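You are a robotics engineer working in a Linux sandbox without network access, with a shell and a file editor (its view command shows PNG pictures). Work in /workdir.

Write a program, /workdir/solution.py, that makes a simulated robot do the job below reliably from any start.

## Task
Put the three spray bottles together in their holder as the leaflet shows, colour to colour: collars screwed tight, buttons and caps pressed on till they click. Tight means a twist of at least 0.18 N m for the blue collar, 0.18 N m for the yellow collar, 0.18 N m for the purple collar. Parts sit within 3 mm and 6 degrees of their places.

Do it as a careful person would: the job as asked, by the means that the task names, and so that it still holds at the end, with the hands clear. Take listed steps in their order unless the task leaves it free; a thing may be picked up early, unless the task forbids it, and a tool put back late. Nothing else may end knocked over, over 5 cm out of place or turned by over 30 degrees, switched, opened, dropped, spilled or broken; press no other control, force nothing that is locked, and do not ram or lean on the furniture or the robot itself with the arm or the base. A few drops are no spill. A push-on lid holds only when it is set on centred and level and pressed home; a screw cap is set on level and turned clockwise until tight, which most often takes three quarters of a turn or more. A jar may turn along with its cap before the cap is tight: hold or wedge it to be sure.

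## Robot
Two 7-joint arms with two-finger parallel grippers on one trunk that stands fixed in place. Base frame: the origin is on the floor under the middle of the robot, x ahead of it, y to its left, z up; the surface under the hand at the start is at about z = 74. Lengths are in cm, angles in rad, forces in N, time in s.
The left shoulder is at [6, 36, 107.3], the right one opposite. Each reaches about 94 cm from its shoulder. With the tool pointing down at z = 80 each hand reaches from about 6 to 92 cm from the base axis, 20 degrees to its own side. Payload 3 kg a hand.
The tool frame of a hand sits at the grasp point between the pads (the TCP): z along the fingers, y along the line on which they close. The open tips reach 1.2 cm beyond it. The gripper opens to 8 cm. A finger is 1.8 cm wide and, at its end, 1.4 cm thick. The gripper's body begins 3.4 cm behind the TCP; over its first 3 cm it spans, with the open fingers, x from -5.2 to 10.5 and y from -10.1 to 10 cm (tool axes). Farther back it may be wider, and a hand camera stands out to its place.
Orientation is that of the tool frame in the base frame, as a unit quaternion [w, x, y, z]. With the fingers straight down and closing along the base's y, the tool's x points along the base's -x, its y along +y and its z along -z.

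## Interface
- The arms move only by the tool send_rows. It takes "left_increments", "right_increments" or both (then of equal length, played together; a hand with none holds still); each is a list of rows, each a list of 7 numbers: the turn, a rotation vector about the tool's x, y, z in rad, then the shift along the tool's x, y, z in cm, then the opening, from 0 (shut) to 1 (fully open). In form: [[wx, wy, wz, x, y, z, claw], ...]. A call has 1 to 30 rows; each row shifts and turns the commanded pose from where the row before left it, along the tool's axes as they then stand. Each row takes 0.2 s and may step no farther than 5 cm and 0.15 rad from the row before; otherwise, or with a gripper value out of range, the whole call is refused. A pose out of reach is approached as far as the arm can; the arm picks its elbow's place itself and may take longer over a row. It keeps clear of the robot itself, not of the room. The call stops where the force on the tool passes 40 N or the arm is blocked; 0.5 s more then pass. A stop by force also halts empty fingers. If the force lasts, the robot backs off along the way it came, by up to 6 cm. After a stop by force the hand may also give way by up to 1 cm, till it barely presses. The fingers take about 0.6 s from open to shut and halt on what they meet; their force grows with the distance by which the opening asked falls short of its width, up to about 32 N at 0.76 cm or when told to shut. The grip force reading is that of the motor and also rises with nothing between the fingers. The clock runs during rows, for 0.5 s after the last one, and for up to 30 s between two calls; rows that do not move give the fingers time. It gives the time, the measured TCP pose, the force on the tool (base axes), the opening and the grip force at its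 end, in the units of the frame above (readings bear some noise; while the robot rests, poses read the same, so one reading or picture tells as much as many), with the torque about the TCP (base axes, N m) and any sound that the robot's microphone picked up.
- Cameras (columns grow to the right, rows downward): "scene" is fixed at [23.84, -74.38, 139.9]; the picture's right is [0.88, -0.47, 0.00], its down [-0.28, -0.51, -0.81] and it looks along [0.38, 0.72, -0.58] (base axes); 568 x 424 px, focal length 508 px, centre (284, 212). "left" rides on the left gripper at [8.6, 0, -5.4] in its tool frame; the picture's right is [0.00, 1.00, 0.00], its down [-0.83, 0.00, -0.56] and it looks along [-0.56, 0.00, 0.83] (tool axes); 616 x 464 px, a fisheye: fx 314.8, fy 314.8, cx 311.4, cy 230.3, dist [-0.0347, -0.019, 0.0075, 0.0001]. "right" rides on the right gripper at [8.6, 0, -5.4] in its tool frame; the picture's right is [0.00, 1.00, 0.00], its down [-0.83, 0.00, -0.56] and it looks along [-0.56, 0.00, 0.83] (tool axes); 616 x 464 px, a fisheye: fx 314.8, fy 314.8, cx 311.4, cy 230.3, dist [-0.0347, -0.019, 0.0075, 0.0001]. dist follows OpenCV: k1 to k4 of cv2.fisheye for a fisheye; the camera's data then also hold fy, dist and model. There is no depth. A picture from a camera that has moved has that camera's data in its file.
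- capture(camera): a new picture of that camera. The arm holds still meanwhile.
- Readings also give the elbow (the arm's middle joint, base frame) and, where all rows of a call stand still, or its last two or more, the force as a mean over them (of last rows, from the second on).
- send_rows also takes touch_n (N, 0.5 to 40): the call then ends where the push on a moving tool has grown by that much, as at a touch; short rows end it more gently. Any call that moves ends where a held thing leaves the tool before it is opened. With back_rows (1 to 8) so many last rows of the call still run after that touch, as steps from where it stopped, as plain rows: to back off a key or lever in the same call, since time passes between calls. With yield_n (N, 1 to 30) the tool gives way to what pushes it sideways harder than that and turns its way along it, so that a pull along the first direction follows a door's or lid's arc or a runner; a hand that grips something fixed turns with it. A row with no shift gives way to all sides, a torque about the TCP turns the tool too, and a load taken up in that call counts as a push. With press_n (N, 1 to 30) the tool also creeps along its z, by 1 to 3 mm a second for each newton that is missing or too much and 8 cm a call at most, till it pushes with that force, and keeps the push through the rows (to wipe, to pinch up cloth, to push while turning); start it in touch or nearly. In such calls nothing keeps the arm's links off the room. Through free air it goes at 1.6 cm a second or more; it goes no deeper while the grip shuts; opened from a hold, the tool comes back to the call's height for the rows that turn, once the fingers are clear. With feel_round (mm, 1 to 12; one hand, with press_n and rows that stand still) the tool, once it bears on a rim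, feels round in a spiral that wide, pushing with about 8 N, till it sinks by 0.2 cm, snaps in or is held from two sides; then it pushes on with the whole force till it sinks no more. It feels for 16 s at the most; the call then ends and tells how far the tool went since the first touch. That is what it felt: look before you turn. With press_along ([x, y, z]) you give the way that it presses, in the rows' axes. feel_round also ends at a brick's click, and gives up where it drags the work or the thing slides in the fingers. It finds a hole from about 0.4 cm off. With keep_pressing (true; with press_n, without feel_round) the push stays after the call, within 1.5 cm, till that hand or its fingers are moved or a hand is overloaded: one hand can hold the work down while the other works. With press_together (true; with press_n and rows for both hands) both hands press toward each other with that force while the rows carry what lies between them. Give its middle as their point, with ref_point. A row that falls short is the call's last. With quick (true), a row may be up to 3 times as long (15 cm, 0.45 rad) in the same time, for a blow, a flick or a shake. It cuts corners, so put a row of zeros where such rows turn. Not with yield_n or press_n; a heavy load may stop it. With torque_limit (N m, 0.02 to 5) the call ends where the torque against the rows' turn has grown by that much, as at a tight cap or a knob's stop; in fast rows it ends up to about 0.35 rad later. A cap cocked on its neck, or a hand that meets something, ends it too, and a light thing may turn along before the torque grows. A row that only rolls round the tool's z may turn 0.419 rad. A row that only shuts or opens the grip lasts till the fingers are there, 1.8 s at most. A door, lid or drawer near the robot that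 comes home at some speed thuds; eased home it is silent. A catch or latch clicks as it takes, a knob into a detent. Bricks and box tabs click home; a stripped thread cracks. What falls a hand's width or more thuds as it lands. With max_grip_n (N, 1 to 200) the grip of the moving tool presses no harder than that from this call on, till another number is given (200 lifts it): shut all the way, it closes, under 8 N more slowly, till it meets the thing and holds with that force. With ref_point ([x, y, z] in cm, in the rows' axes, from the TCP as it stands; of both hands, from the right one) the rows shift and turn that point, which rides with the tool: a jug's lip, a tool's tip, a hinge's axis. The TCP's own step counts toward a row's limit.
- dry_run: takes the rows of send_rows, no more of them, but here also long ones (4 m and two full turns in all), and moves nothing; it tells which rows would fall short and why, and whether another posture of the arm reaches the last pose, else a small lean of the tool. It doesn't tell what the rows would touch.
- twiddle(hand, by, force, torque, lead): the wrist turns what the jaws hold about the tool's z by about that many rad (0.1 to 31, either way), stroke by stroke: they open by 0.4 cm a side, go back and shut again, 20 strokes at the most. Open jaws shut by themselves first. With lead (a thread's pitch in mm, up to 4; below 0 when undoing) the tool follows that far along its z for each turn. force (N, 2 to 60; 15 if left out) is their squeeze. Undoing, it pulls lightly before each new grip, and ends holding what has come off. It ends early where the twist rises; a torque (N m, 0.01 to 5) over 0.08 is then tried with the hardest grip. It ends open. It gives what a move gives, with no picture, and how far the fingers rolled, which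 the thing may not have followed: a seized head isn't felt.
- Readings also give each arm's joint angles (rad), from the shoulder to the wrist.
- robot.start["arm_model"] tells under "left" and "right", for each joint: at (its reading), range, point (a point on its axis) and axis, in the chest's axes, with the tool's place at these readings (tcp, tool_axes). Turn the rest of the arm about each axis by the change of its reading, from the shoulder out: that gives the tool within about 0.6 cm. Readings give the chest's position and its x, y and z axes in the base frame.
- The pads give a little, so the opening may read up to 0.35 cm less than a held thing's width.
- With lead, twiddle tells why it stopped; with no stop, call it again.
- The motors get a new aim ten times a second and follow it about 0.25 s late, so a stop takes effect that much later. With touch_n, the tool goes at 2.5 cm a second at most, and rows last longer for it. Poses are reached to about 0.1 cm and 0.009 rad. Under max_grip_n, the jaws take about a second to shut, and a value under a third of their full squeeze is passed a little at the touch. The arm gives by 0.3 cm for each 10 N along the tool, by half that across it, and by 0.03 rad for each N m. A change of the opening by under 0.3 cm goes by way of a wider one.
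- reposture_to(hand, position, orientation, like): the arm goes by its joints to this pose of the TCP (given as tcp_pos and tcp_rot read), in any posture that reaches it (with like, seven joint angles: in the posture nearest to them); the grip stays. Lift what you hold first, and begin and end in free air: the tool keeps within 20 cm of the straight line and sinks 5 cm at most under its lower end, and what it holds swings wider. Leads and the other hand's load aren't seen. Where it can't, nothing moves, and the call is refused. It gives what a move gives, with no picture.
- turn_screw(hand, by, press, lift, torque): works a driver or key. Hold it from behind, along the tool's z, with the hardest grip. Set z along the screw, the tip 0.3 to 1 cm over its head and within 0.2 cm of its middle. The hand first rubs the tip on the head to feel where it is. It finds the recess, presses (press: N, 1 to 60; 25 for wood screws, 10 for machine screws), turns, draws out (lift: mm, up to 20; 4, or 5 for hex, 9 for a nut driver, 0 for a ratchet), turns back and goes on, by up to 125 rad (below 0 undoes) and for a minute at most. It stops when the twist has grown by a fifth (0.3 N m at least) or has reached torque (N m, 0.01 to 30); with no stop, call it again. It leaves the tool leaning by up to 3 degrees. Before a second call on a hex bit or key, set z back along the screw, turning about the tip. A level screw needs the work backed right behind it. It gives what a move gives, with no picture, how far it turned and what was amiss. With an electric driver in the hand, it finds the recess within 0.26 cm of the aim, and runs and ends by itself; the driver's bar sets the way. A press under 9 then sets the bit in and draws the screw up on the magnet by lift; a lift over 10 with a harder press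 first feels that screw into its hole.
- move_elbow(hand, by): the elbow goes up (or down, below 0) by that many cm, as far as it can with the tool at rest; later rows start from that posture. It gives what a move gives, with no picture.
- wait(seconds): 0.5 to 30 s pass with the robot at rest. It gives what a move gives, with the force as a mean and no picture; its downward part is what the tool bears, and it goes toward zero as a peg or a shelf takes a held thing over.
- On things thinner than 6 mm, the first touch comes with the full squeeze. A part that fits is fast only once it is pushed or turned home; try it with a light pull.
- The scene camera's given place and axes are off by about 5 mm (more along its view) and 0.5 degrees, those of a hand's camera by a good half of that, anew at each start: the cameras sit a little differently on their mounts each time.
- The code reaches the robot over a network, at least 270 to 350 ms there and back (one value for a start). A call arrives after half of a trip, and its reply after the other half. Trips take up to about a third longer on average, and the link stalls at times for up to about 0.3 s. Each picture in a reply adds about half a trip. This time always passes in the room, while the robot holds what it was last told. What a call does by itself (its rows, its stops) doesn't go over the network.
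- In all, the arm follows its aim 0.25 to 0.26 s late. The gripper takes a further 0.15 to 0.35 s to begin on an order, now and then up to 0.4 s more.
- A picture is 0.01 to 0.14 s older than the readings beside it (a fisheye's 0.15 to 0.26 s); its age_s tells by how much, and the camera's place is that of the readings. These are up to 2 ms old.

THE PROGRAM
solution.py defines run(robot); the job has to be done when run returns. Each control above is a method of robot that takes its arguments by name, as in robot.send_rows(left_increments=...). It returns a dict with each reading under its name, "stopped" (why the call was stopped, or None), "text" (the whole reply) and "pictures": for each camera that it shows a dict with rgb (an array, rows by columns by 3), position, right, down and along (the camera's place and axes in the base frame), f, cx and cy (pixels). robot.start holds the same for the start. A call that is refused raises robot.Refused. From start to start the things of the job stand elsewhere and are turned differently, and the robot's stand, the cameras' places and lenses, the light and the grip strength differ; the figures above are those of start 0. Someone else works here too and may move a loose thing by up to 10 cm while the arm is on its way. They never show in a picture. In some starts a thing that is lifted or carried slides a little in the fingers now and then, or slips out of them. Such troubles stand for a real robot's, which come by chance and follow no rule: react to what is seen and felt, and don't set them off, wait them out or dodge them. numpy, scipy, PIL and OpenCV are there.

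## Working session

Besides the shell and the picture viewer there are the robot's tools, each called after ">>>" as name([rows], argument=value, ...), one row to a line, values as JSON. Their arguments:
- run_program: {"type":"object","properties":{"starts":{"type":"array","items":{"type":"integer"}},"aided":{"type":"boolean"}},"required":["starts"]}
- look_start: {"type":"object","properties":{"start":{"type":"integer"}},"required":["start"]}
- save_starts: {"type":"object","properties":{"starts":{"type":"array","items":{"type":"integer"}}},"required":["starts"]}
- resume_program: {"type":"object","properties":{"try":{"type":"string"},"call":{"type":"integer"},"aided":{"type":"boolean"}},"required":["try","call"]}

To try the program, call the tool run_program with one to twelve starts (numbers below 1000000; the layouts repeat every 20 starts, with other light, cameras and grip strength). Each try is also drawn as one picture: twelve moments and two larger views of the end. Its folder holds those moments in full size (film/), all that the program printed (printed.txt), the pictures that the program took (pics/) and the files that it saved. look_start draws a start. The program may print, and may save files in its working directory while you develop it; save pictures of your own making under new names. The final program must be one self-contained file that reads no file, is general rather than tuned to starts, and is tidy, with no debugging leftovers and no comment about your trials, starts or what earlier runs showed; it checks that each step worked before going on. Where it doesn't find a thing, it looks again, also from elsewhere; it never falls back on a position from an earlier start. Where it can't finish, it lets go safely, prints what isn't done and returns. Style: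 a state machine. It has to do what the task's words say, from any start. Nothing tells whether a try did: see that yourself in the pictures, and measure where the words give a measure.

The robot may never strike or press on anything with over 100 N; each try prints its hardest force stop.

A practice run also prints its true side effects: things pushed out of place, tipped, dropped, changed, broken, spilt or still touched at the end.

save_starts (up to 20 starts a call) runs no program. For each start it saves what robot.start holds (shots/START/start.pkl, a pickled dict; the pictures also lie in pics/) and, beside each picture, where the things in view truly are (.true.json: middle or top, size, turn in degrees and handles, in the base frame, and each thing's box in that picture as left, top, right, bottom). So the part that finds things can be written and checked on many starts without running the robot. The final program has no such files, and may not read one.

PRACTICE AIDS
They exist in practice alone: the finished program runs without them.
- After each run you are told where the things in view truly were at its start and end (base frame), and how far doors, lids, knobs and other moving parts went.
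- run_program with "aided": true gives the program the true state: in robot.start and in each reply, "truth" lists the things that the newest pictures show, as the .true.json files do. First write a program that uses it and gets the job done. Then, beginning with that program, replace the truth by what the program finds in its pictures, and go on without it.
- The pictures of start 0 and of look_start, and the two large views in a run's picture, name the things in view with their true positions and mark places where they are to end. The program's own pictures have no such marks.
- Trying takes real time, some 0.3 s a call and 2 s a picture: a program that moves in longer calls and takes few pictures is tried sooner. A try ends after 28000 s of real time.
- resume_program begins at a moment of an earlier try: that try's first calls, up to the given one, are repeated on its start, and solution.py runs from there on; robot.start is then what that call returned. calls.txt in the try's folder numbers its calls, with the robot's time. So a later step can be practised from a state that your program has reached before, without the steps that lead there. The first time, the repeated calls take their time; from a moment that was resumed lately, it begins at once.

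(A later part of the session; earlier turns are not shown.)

View /tmp/scenes0.png

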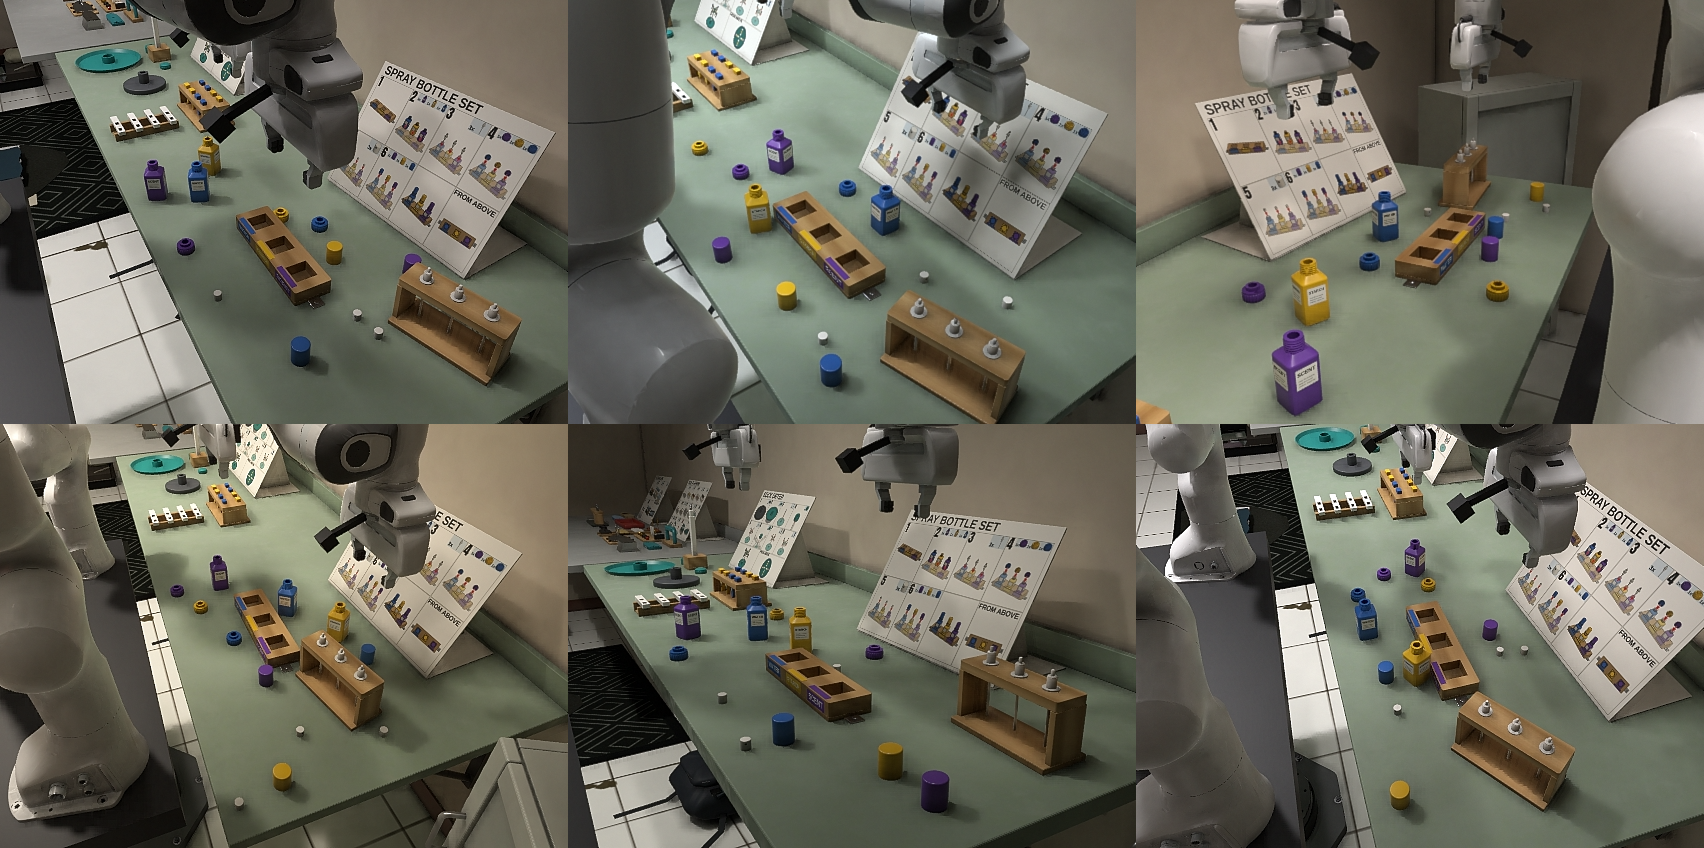

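View /tmp/scenes6.png

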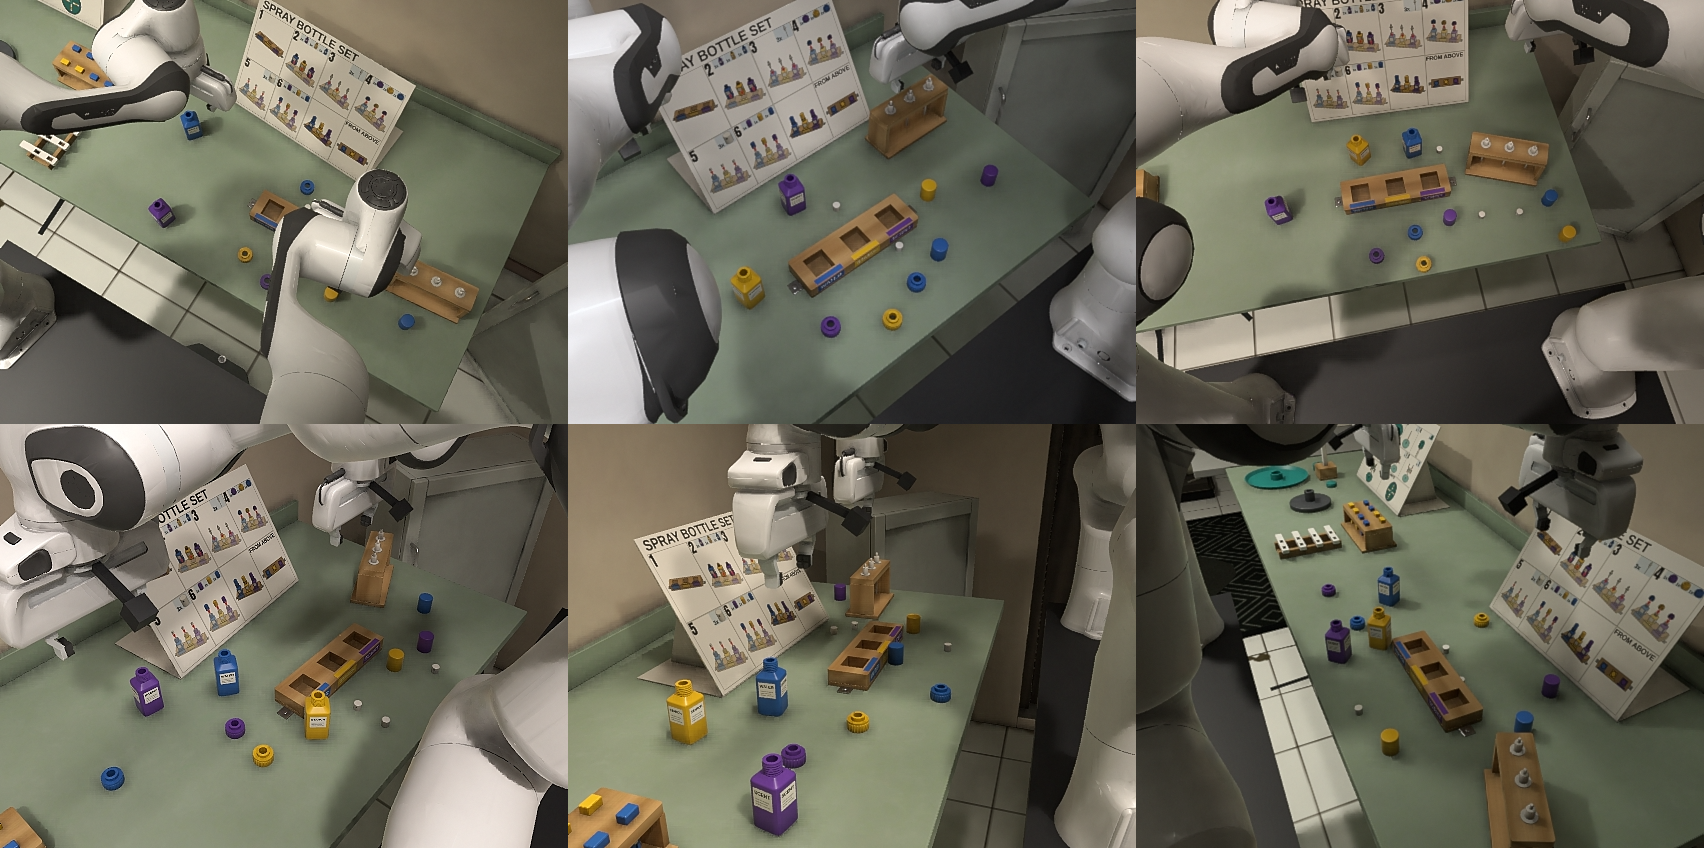

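View /tmp/scenes12.png

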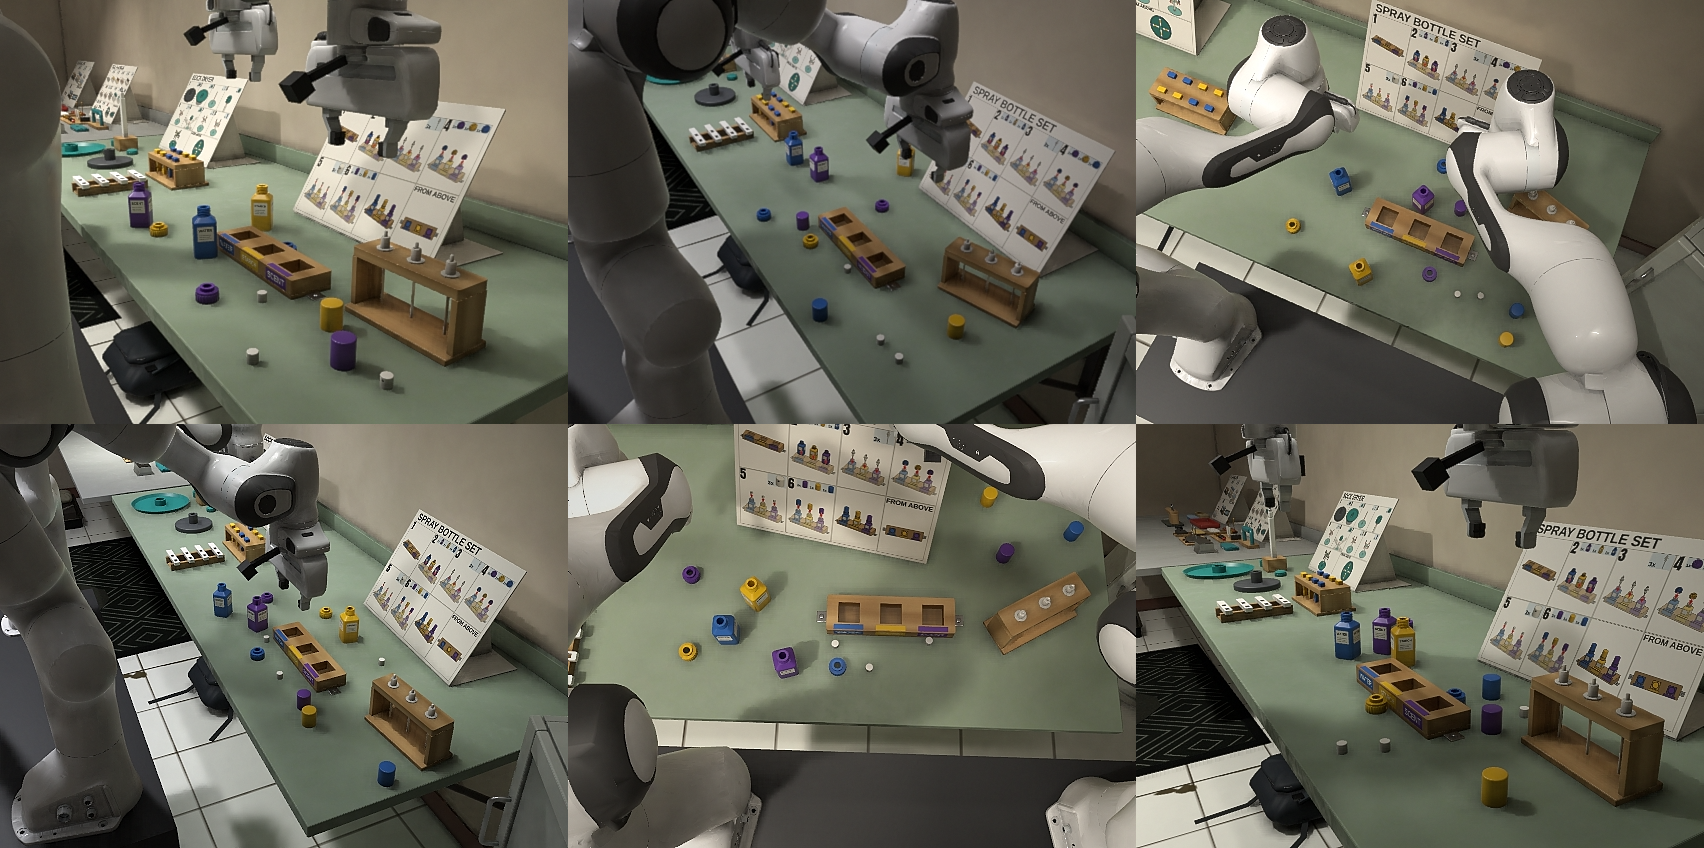

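```bash
mkdir -p /workdir/dev && cd /workdir && cat > dev/base.py <<'EOF'
import math, pickle, json
import numpy as np, cv2
from scipy.spatial.transform import Rotation as Rot

def quat_R(q):
    return Rot.from_quat([q[1], q[2], q[3], q[0]]).as_matrix()
R_DOWN = np.diag([-1.0, 1.0, -1.0])
def down(yaw=0.0, pitch=0.0):
    return Rot.from_euler('z', yaw).as_matrix() @ R_DOWN @ Rot.from_euler('y', pitch).as_matrix()

class Arm:
    def __init__(s, robot, name):
        s.robot, s.name = robot, name
        s.take(robot.start); s.grip = 1.0
    def take(s, r):
        s.r = r
        s.p = np.array(r[s.name+'_tcp_pos'], float); s.R = quat_R(r[s.name+'_tcp_rot'])
    def move(s, p=None, R=None, grip=None, step=4.0, astep=0.14, **kw):
        p = s.p if p is None else np.array(p, float); R = s.R if R is None else R
        if grip is not None: s.grip = grip
        rv = Rot.from_matrix(s.R.T @ R).as_rotvec()
        n = max(1, int(math.ceil(max(np.linalg.norm(p-s.p)/step, np.linalg.norm(rv)/astep))))
        rows = []; Rc = s.R
        for i in range(n):
            rows.append(list(rv/n) + list(Rc.T @ (p-s.p)/n) + [s.grip])
            Rc = Rc @ Rot.from_rotvec(rv/n).as_matrix()
        rows = [[float(v) for v in r] for r in rows]
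        for i in range(0, n, 30):
            r = s.robot.send_rows(**{s.name+'_increments': rows[i:i+30]}, **kw)
            s.take(r)
            if r['stopped']: break
        return r
EOF
cat dev/base.py > solution.py; cat >> solution.py <<'EOF'
def run(robot):
    print([m for m in dir(robot) if not m.startswith('_')])
    print(robot.start.get('truth'))
    R = Arm(robot,'right'); L = Arm(robot,'left')
    r = L.move([45,40,105]); print(r['text'], r.keys(), r['pictures'].keys())
    r = R.move([72,-6,100], down(0,-0.5)); print(r['text'], r['pictures'].keys())
    r = robot.capture(camera='right'); print(r['text'], r.keys())
    for y in (4,-8,-18):
      for x,z in ((78,98),(75,89)):
        r = R.move([x,y,z], down(0,-0.45)); print(r['stopped'],R.p)
        robot.capture(camera='right')
    R.move([60,-10,100], down(0))
    for p in ([62,-8,88],[64,-32,82],[52,-30,84],[45,3,82]):
        R.move([p[0],p[1],95]); R.move(p); print(R.p); robot.capture(camera='right'); R.move([p[0],p[1],95])
    R.move([68,-37,95]);R.move([68,-37,91]); robot.capture(camera='right')
    R.move([68,-37,95]); R.move([58,-42,95],down(0.3,-0.6)); R.move([62,-42,86]); robot.capture(camera='right')
    R.move([55,-40,100],down(0))
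    L.move([52,20,90]); robot.capture(camera='left')
    L.move([52,20,100])
EOF
```

```text
(no output)
```

>>> run_program(starts=[0], aided=true)

```text
start 0: the program ran to its end; ended at 60 s after 43 calls; force stops 0; side effects: none; picture: runs/002_start0/film.png
truly, at the start (base frame, cm): blue bottle middle [52.2, 20.0, 78.6], turned 66.0 degrees; spray pump middle [71.9, -32.8, 80.9], turned -73.0 degrees; yellow bottle middle [58.6, 29.8, 78.6], turned 132.0 degrees; spray pump middle [73.6, -38.1, 80.9], turned -73.0 degrees; purple bottle middle [43.8, 25.2, 78.6], turned 65.0 degrees; spray pump middle [75.2, -43.3, 80.9], turned -73.0 degrees; blue collar middle [70.6, -2.6, 75.1], turned 99.0 degrees; spray button middle [64.0, -32.3, 74.7], turned 20.0 degrees; blue cap middle [50.4, -30.2, 75.8], turned -54.0 degrees; yellow collar middle [64.8, 4.1, 75.1], turned -8.0 degrees; spray button middle [63.1, -27.4, 74.7], turned -64.0 degrees; yellow cap middle [67.8, -12.7, 75.8], turned 120.0 degrees; purple collar middle [43.1, 3.7, 75.1], turned 144.0 degrees; spray button middle [43.8, -11.8, 74.7], turned 168.0 degrees; purple cap middle [78.6, -22.8, 75.8], turned -3.0 degrees; pump stand middle [73.6, -38.1, 78.8], turned -73.0 degrees
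truly, at the end (base frame, cm): blue bottle middle [52.2, 20.0, 78.6], turned 66.0 degrees; spray pump middle [71.9, -32.8, 80.9], turned -73.0 degrees; yellow bottle middle [58.6, 29.8, 78.6], turned 132.0 degrees; spray pump middle [73.6, -38.1, 80.9], turned -73.0 degrees; purple bottle middle [43.8, 25.2, 78.6], turned 65.0 degrees; spray pump middle [75.2, -43.3, 80.9], turned -73.0 degrees; blue collar middle [70.6, -2.6, 75.1], turned 99.0 degrees; spray button middle [59.7, -28.6, 74.7], turned 27.0 degrees; blue cap middle [50.4, -30.2, 75.8], turned -54.0 degrees; yellow collar middle [64.8, 4.1, 75.1], turned -8.0 degrees; spray button middle [63.1, -27.4, 74.7], turned -64.0 degrees; yellow cap middle [67.8, -12.7, 75.8], turned 120.0 degrees; purple collar middle [43.1, 3.7, 75.1], turned 144.0 degrees; spray button middle [43.8, -11.8, 74.7], turned 168.0 degrees; purple cap middle [78.6, -22.8, 75.8], turned -3.0 degrees; pump stand middle [73.6, -38.1, 78.8], turned -73.0 degrees
-3.0, 'tilt': 0, 'foot_top_z': [74.0, 77.7]}, {'name': 'pump stand', 'centre': [73.6, -38.1, 78.8], 'size': [18.0, 8.0, 9.7], 'yaw': -73.0, 'tilt': 0, 'foot_top_z': [74.0, 83.7]}]
time_s: 2.2
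left_tcp_pos: [44.98, 39.83, 104.84]
left_tcp_rot: [0.001, 0.001, 1.0, -0.001]
left_force: [0.4, -0.3, -1.0]
left_moment: [0.04, -0.03, -0.02]
left_grip_width: 8.0
left_grasp_force: 0.1
left_joint angles: [0.014, -0.457, -0.108, 2.595, -0.054, 1.0, -0.056]
left_elbow: [-0.51, 37.03, 139.32]
right_tcp_pos: [50.03, -27.8, 109.42]
right_tcp_rot: [0.0, 0.0, 1.0, 0.0]
right_force: [0.7, 0.1, -0.6]
right_moment: [0.02, 0.01, -0.03]
right_grip_width: 8.01
right_grasp_force: 0.1
right_joint angles: [0.094, -0.319, 0.082, 2.351, 0.03, 1.11, 0.161]
right_elbow: [3.56, -35.53, 139.79]
left joints allow a turn about the tool's z of: [4.363, -2.967]
chest position: [-0.0, -0.0, 107.31]
chest axes: [[1.0, 0.0001, -0.0002], [-0.0001, 1.0, 0.0001], [0.0002, -0.0001, 1.0]] dict_keys(['stopped', 'text', 'time_s', 'left_tcp_pos', 'left_tcp_rot', 'left_force', 'left_moment', 'left_grip_width', 'left_grasp_force', 'left_joint angles', 'left_elbow', 'right_tcp_pos', 'right_tcp_rot', 'right_force', 'right_moment', 'right_grip_width', 'right_grasp_force', 'right_joint angles', 'right_elbow', "left joints allow a turn about the tool's z of", 'chest position', 'chest axes', 'truth', 'pictures']) dict_keys([])
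time_s: 4.8
left_tcp_pos: [44.97, 39.82, 104.89]
left_tcp_rot: [0.0, 0.0, 1.0, 0.0]
left_force: [0.1, -0.5, 0.0]
left_moment: [0.0, -0.01, 0.02]
left_grip_width: 8.0
left_grasp_force: 0.1
left_joint angles: [0.014, -0.456, -0.106, 2.594, -0.056, 1.004, -0.052]
left_elbow: [-0.51, 37.03, 139.32]
right_tcp_pos: [71.9, -6.0, 99.99]
right_tcp_rot: [0.247, 0.003, 0.969, -0.001]
right_force: [-0.4, 0.5, 0.6]
right_moment: [0.01, 0.01, -0.01]
right_grip_width: 8.01
right_grasp_force: 0.0
right_joint angles: [0.325, 0.435, 0.126, 1.803, -0.543, 0.508, 0.855]
right_elbow: [25.35, -28.35, 132.63]
right joints allow a turn about the tool's z of: [2.094, -4.712]
chest position: [-0.03, -0.0, 107.31]
chest axes: [[1.0, 0.0001, 0.0001], [-0.0001, 1.0, 0.0001], [-0.0001, -0.0001, 1.0]] dict_keys([])
taken dict_keys(['stopped', 'text', 'taken', 'truth', 'pictures'])
None [77.89  3.97 98.37]
None [74.92  4.1  88.73]
None [78.14 -7.76 97.91]
None [75.26 -8.17 88.85]
None [ 78.12 -18.21  98.27]
None [ 74.97 -17.86  89.02]
[61.86 -7.84 88.08]
[ 63.97 -32.14  82.08]
[ 51.95 -30.07  83.86]
[45.09  3.08 82.21]
```

```bash
cd /workdir; ls -R runs/002_start0 | head -80; cat runs/002_start0/calls.txt | head -20; head -c 600 runs/002_start0/printed.txt
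```

```text
runs/002_start0:
calls.txt
film
film.png
pics
printed.txt
solution.py

runs/002_start0/film:
00_0s.png
01_6s.png
02_11s.png
03_18s.png
04_23s.png
05_29s.png
06_29s.png
07_35s.png
08_42s.png
09_48s.png
10_56s.png
11_60s.png

runs/002_start0/pics:
000_left.json
000_left.png
000_right.json
000_right.png
000_scene.json
000_scene.png
003_right.json
003_right.png
006_right.json
006_right.png
008_right.json
008_right.png
011_right.json
011_right.png
013_right.json
013_right.png
015_right.json
015_right.png
018_right.json
018_right.png
022_right.json
022_right.png
027_right.json
027_right.png
032_right.json
032_right.png
037_right.json
037_right.png
042_right.json
042_right.png
047_right.json
047_right.png
051_left.json
051_left.png
1 2.2 s send_rows
2 4.8 s send_rows
3 5.2 s capture
4 6.8 s send_rows
5 7.1 s capture
6 8.9 s send_rows
7 9.2 s capture
8 11.2 s send_rows
9 11.5 s capture
10 13.1 s send_rows
11 13.5 s capture
12 15.6 s send_rows
13 15.9 s capture
14 17.6 s send_rows
15 17.9 s capture
16 20.1 s send_rows
17 21.4 s send_rows
18 22.6 s send_rows
19 22.9 s capture
20 24.4 s send_rows
['Refused', 'start']
[{'name': 'blue bottle', 'centre': [52.2, 20.0, 78.6], 'size': [4.2, 4.2, 9.2], 'yaw': 66.0, 'tilt': 0, 'foot_top_z': [74.0, 83.2]}, {'name': 'spray pump', 'centre': [71.9, -32.8, 80.9], 'size': [2.3, 2.3, 10.8], 'yaw': -73.0, 'tilt': 0, 'foot_top_z': [75.5, 86.3]}, {'name': 'yellow bottle', 'centre': [58.6, 29.8, 78.6], 'size': [4.2, 4.2, 9.2], 'yaw': 132.0, 'tilt': 0, 'foot_top_z': [74.0, 83.2]}, {'name': 'spray pump', 'centre': [73.6, -38.1, 80.9], 'size': [2.3, 2.3, 10.8], 'yaw': -73.0, 'tilt': 0, 'foot_top_z': [75.5, 86.3]}, {'name': 'purple bottle', 'centre': [43.8, 
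```

View /workdir/runs/002_start0/film.png

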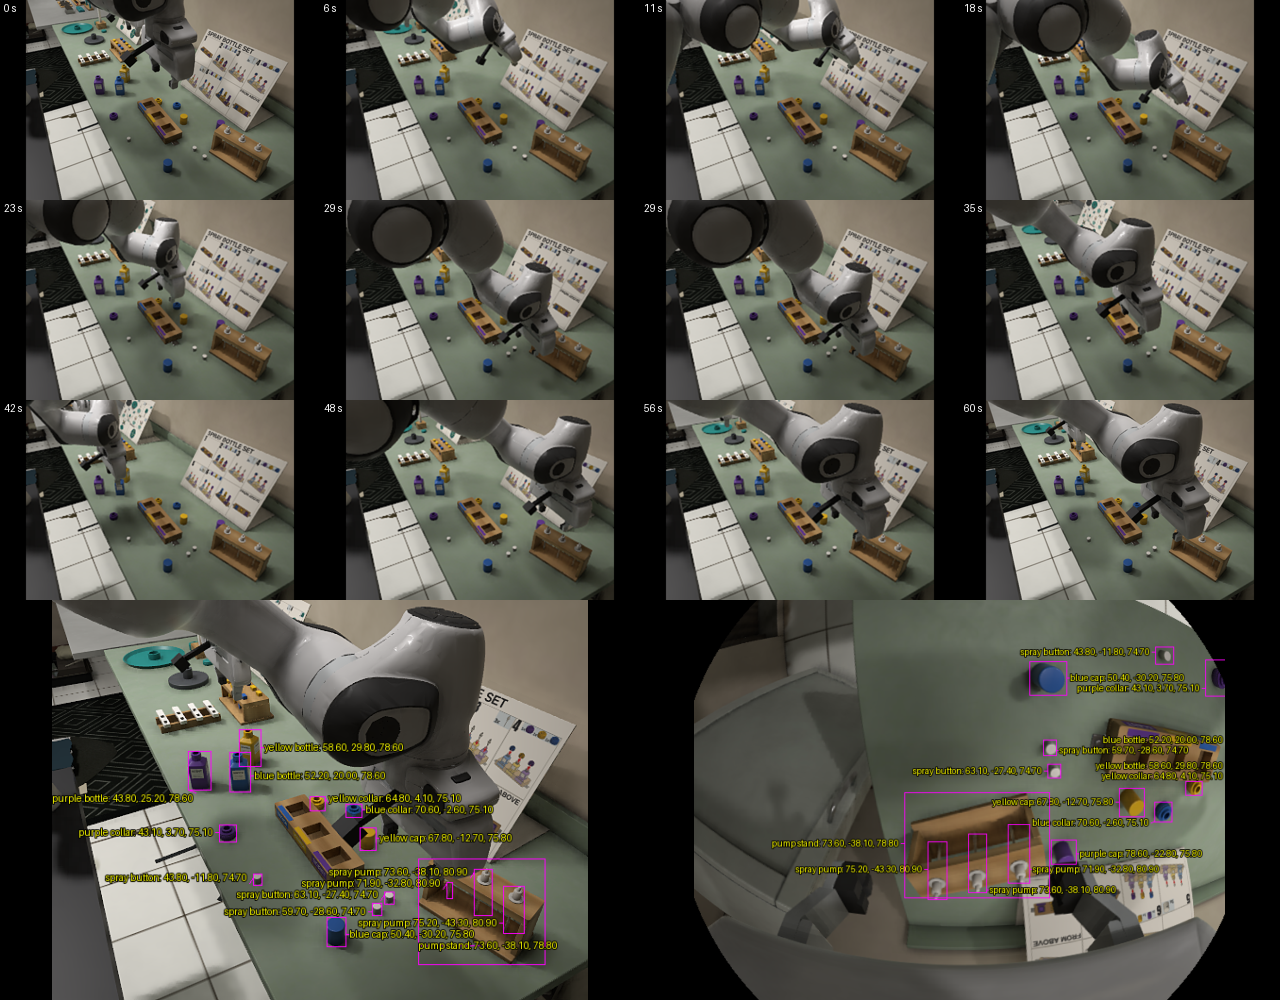

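```bash
cd /workdir; cat > dev/mont.py <<'EOF'
import sys
from PIL import Image, ImageDraw
def mont(files, out, cols=3, scale=1.0, rot=False, crop=None):
    ims=[Image.open(f).convert('RGB') for f in files]
    if crop: ims=[i.crop(crop) for i in ims]
    if rot: ims=[i.rotate(180) for i in ims]
    ims=[i.resize((int(i.width*scale),int(i.height*scale)),Image.LANCZOS) for i in ims]
    w=max(i.width for i in ims);h=max(i.height for i in ims)
    W=Image.new('RGB',(w*cols,h*((len(ims)+cols-1)//cols)))
    for k,i in enumerate(ims):
        ImageDraw.Draw(i).text((3,3),files[k].split('/')[-1][:-4],fill=(255,255,0))
        W.paste(i,((k%cols)*w,(k//cols)*h))
    W.save(out)
EOF
python3 -c "
import sys; sys.path.insert(0,'dev')
from mont import mont
d='runs/002_start0/pics/'
mont([d+f'{n:03d}_right.png' for n in (6,11,15,8,13,18)],'/tmp/a.png',rot=True)
mont([d+f'{n:03d}_right.png' for n in (22,27,32,37,42,47)],'/tmp/b.png',rot=True)
"
```

```text
(no output)
```

View /tmp/a.png

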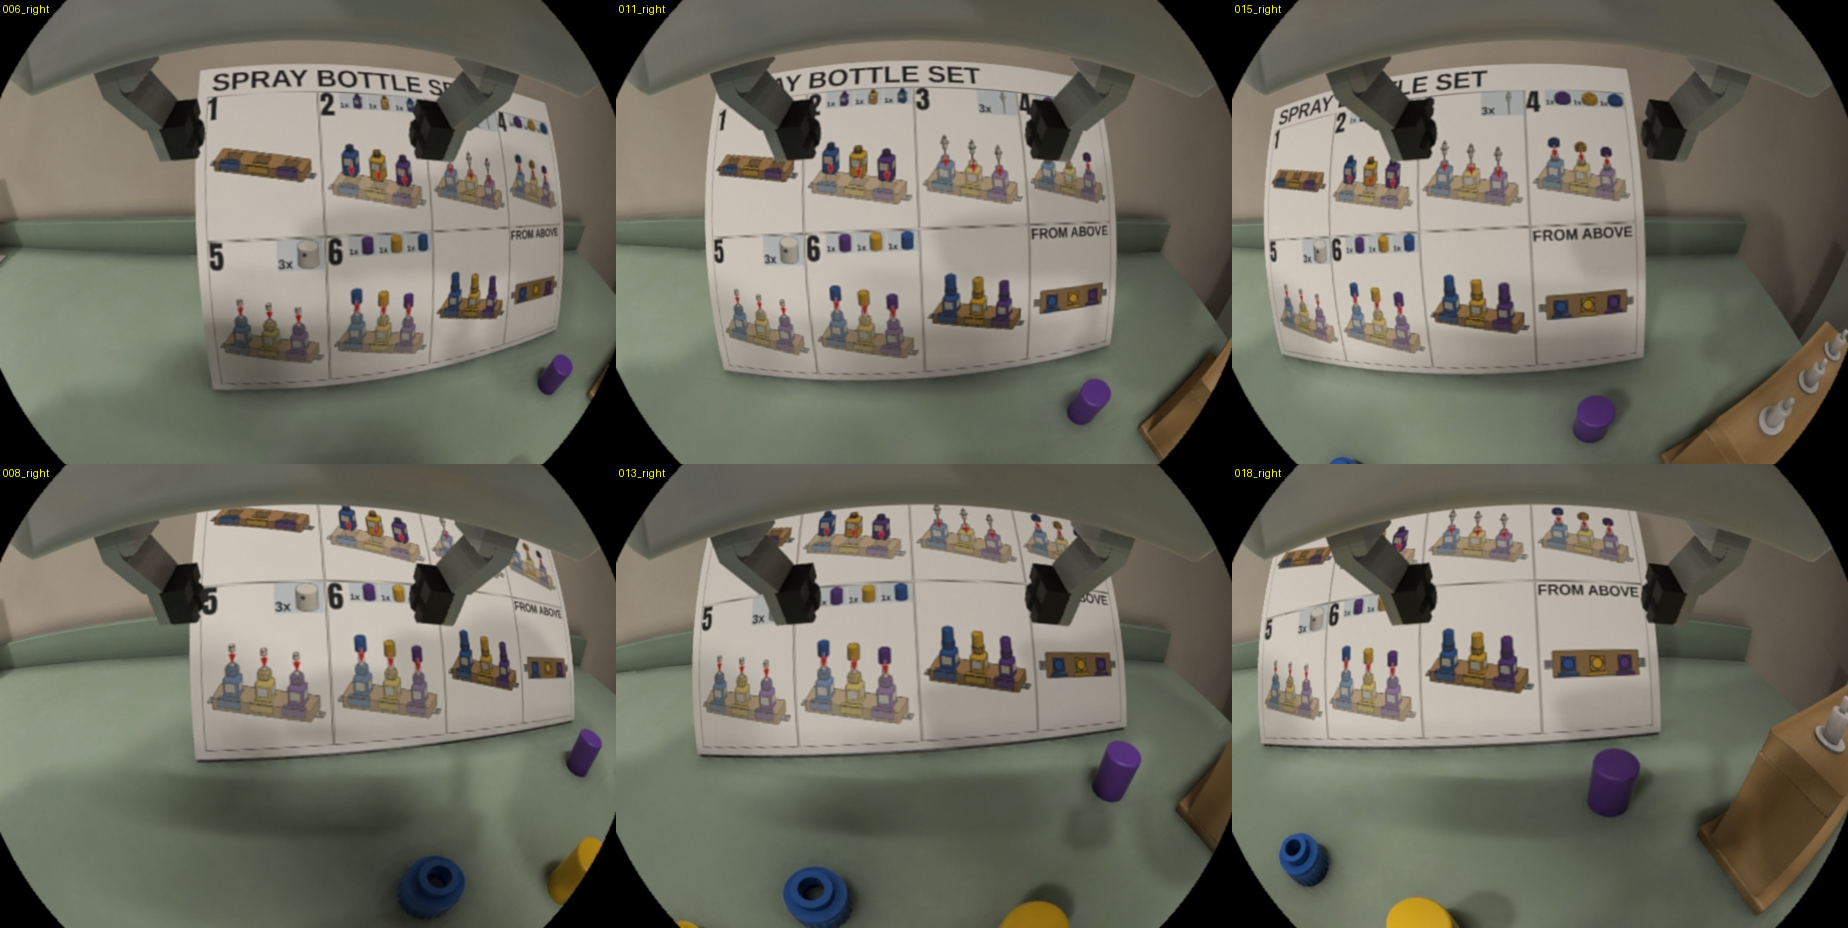

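View /tmp/b.png

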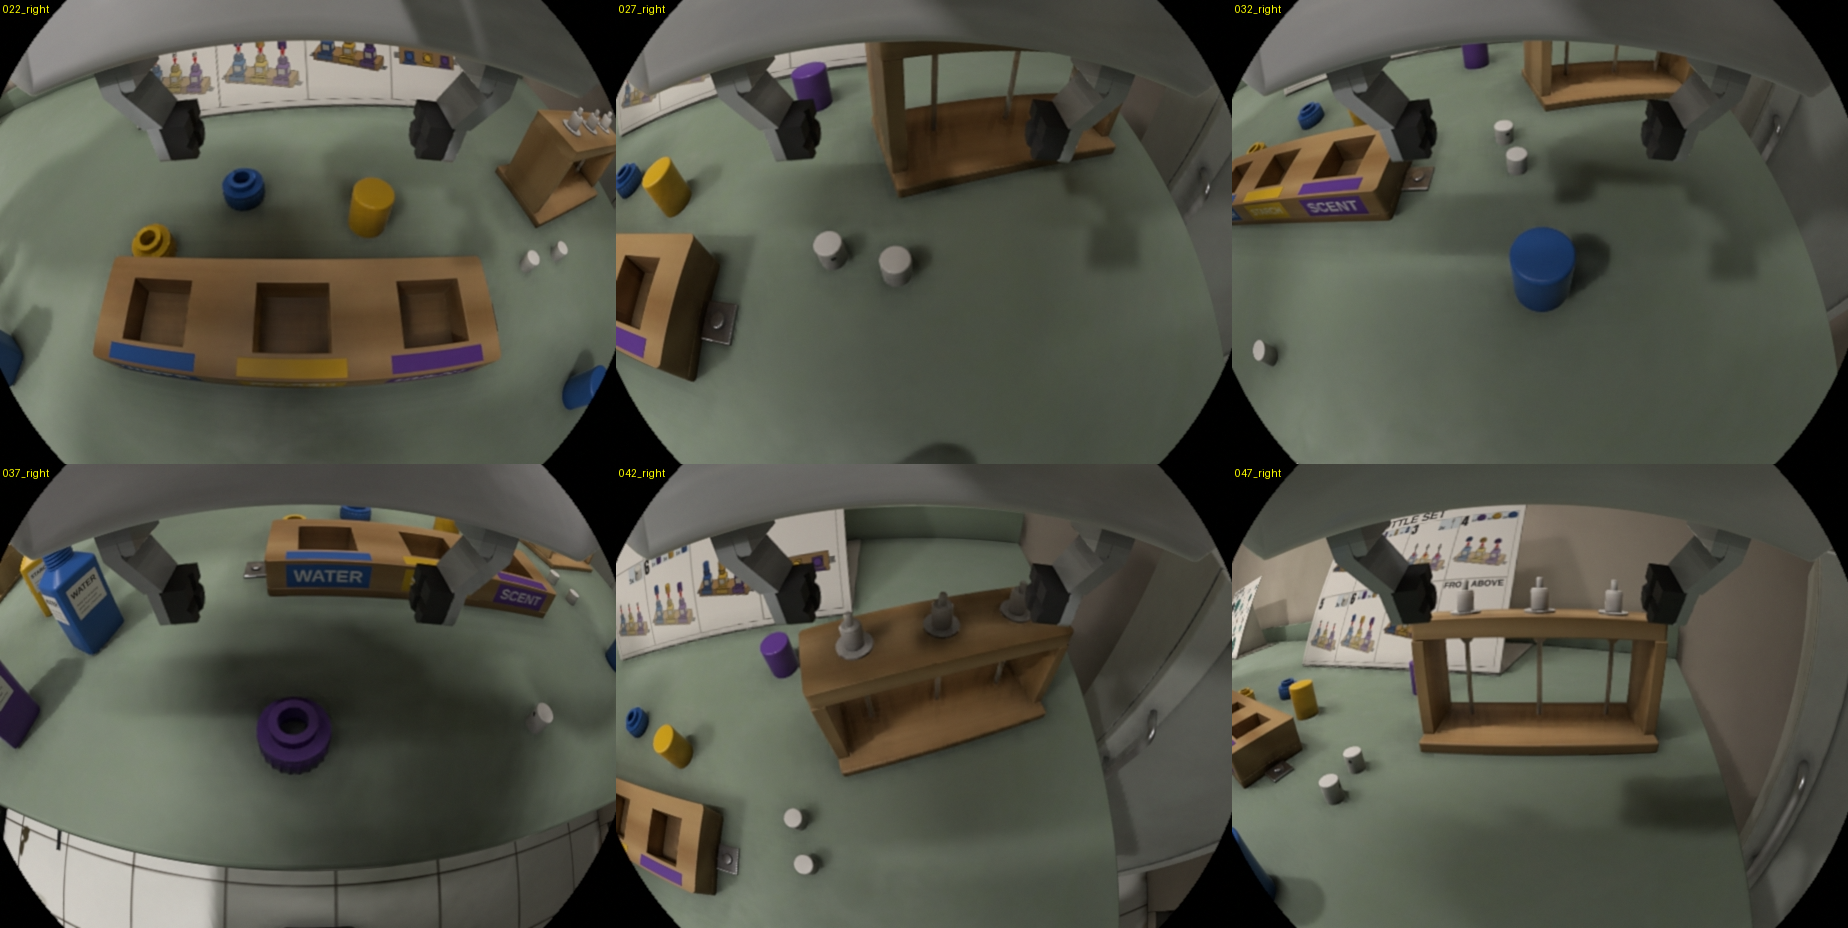

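```bash
cd /workdir; python3 -c "
from PIL import Image
d='runs/002_start0/pics/'
def c(f,box,s):
    im=Image.open(d+f).rotate(180).crop(box); return im.resize((im.width*s,im.height*s),Image.BICUBIC)
W=Image.new('RGB',(1800,1100))
W.paste(c('047_right.png',(160,90,460,300),3),(0,0))
W.paste(c('037_right.png',(240,215,350,325),4),(900,0))
W.paste(c('027_right.png',(190,215,310,300),4),(1340,0))
W.paste(c('037_right.png',(90,50,220,175),4),(0,630))
W.paste(c('037_right.png',(400,50,530,175),4),(520,630))
W.paste(c('008_right.png',(195,110,340,270),4),(1100,450))
W.save('/tmp/a.png')
"
python3 -c "
import pickle, numpy as np
for s in range(0,20,3):
    S=pickle.load(open(f'/workdir/shots/{s}/start.pkl','rb'))
    for h in ('left','right'):
        p=S['pictures'][h]; print(s,h,np.round(p['position']-S[h+'_tcp_pos'],3),p['right'],p['along'],p['cx'],p['cy'],p['dist'])
"
```

```text
0 left [-8.6   0.    5.38] [ 1.e-04  1.e+00 -0.e+00] [ 5.612e-01 -2.000e-04 -8.276e-01] 311.4 230.3 [-0.0347 -0.019   0.0075  0.0001]
0 right [-8.53 -0.01  5.36] [ 1.e-04  1.e+00 -1.e-04] [ 5.611e-01 -1.000e-04 -8.278e-01] 311.4 230.3 [-0.0347 -0.019   0.0075  0.0001]
3 left [-8.6   0.01  5.39] [ 2.e-03  1.e+00 -3.e-04] [ 0.5626 -0.0014 -0.8268] 311.4 230.3 [-0.0347 -0.019   0.0075  0.0001]
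3 right [-8.61  0.03  5.42] [ 2.2e-03  1.0e+00 -5.0e-04] [ 0.5624 -0.0016 -0.8269] 311.4 230.3 [-0.0347 -0.019   0.0075  0.0001]
6 left [-8.61  0.01  5.38] [ 6.e-04  1.e+00 -1.e-04] [ 5.629e-01 -4.000e-04 -8.265e-01] 311.4 230.3 [-0.0347 -0.019   0.0075  0.0001]
6 right [-8.6   0.05  5.46] [3.e-04 1.e+00 1.e-04] [ 5.630e-01 -1.000e-04 -8.264e-01] 311.4 230.3 [-0.0347 -0.019   0.0075  0.0001]
9 left [-8.63 -0.02  5.42] [-4.e-04  1.e+00  4.e-04] [ 5.622e-01  5.000e-04 -8.270e-01] 311.4 230.3 [-0.0347 -0.019   0.0075  0.0001]
9 right [-8.62 -0.03  5.44] [5.e-04 1.e+00 2.e-04] [ 5.629e-01 -1.000e-04 -8.264e-01] 311.4 230.3 [-0.0347 -0.019   0.0075  0.0001]
12 left [-8.67  0.01  5.38] [-1.e-03  1.e+00 -4.e-04] [ 5.623e-01  3.000e-04 -8.269e-01] 311.4 230.3 [-0.0347 -0.019   0.0075  0.0001]
12 right [-8.61  0.05  5.4 ] [-8.e-04  1.e+00 -4.e-04] [ 5.624e-01  1.000e-04 -8.269e-01] 311.4 230.3 [-0.0347 -0.019   0.0075  0.0001]
15 left [-8.6  -0.02  5.38] [-1.4e-03  1.0e+00 -8.0e-04] [ 5.620e-01  1.000e-04 -8.272e-01] 311.4 230.3 [-0.0347 -0.019   0.0075  0.0001]
15 right [-8.55 -0.04  5.44] [-1.3e-03  1.0e+00 -8.0e-04] [ 5.618e-01  1.000e-04 -8.272e-01] 311.4 230.3 [-0.0347 -0.019   0.0075  0.0001]
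18 left [-8.57  0.01  5.39] [-1.e-03  1.e+00 -8.e-04] [ 5.609e-01 -1.000e-04 -8.278e-01] 311.4 230.3 [-0.0347 -0.019   0.0075  0.0001]
18 right [-8.57 -0.01  5.44] [-7.e-04  1.e+00 -8.e-04] [ 5.610e-01 -3.000e-04 -8.279e-01] 311.4 230.3 [-0.0347 -0.019   0.0075  0.0001]
```

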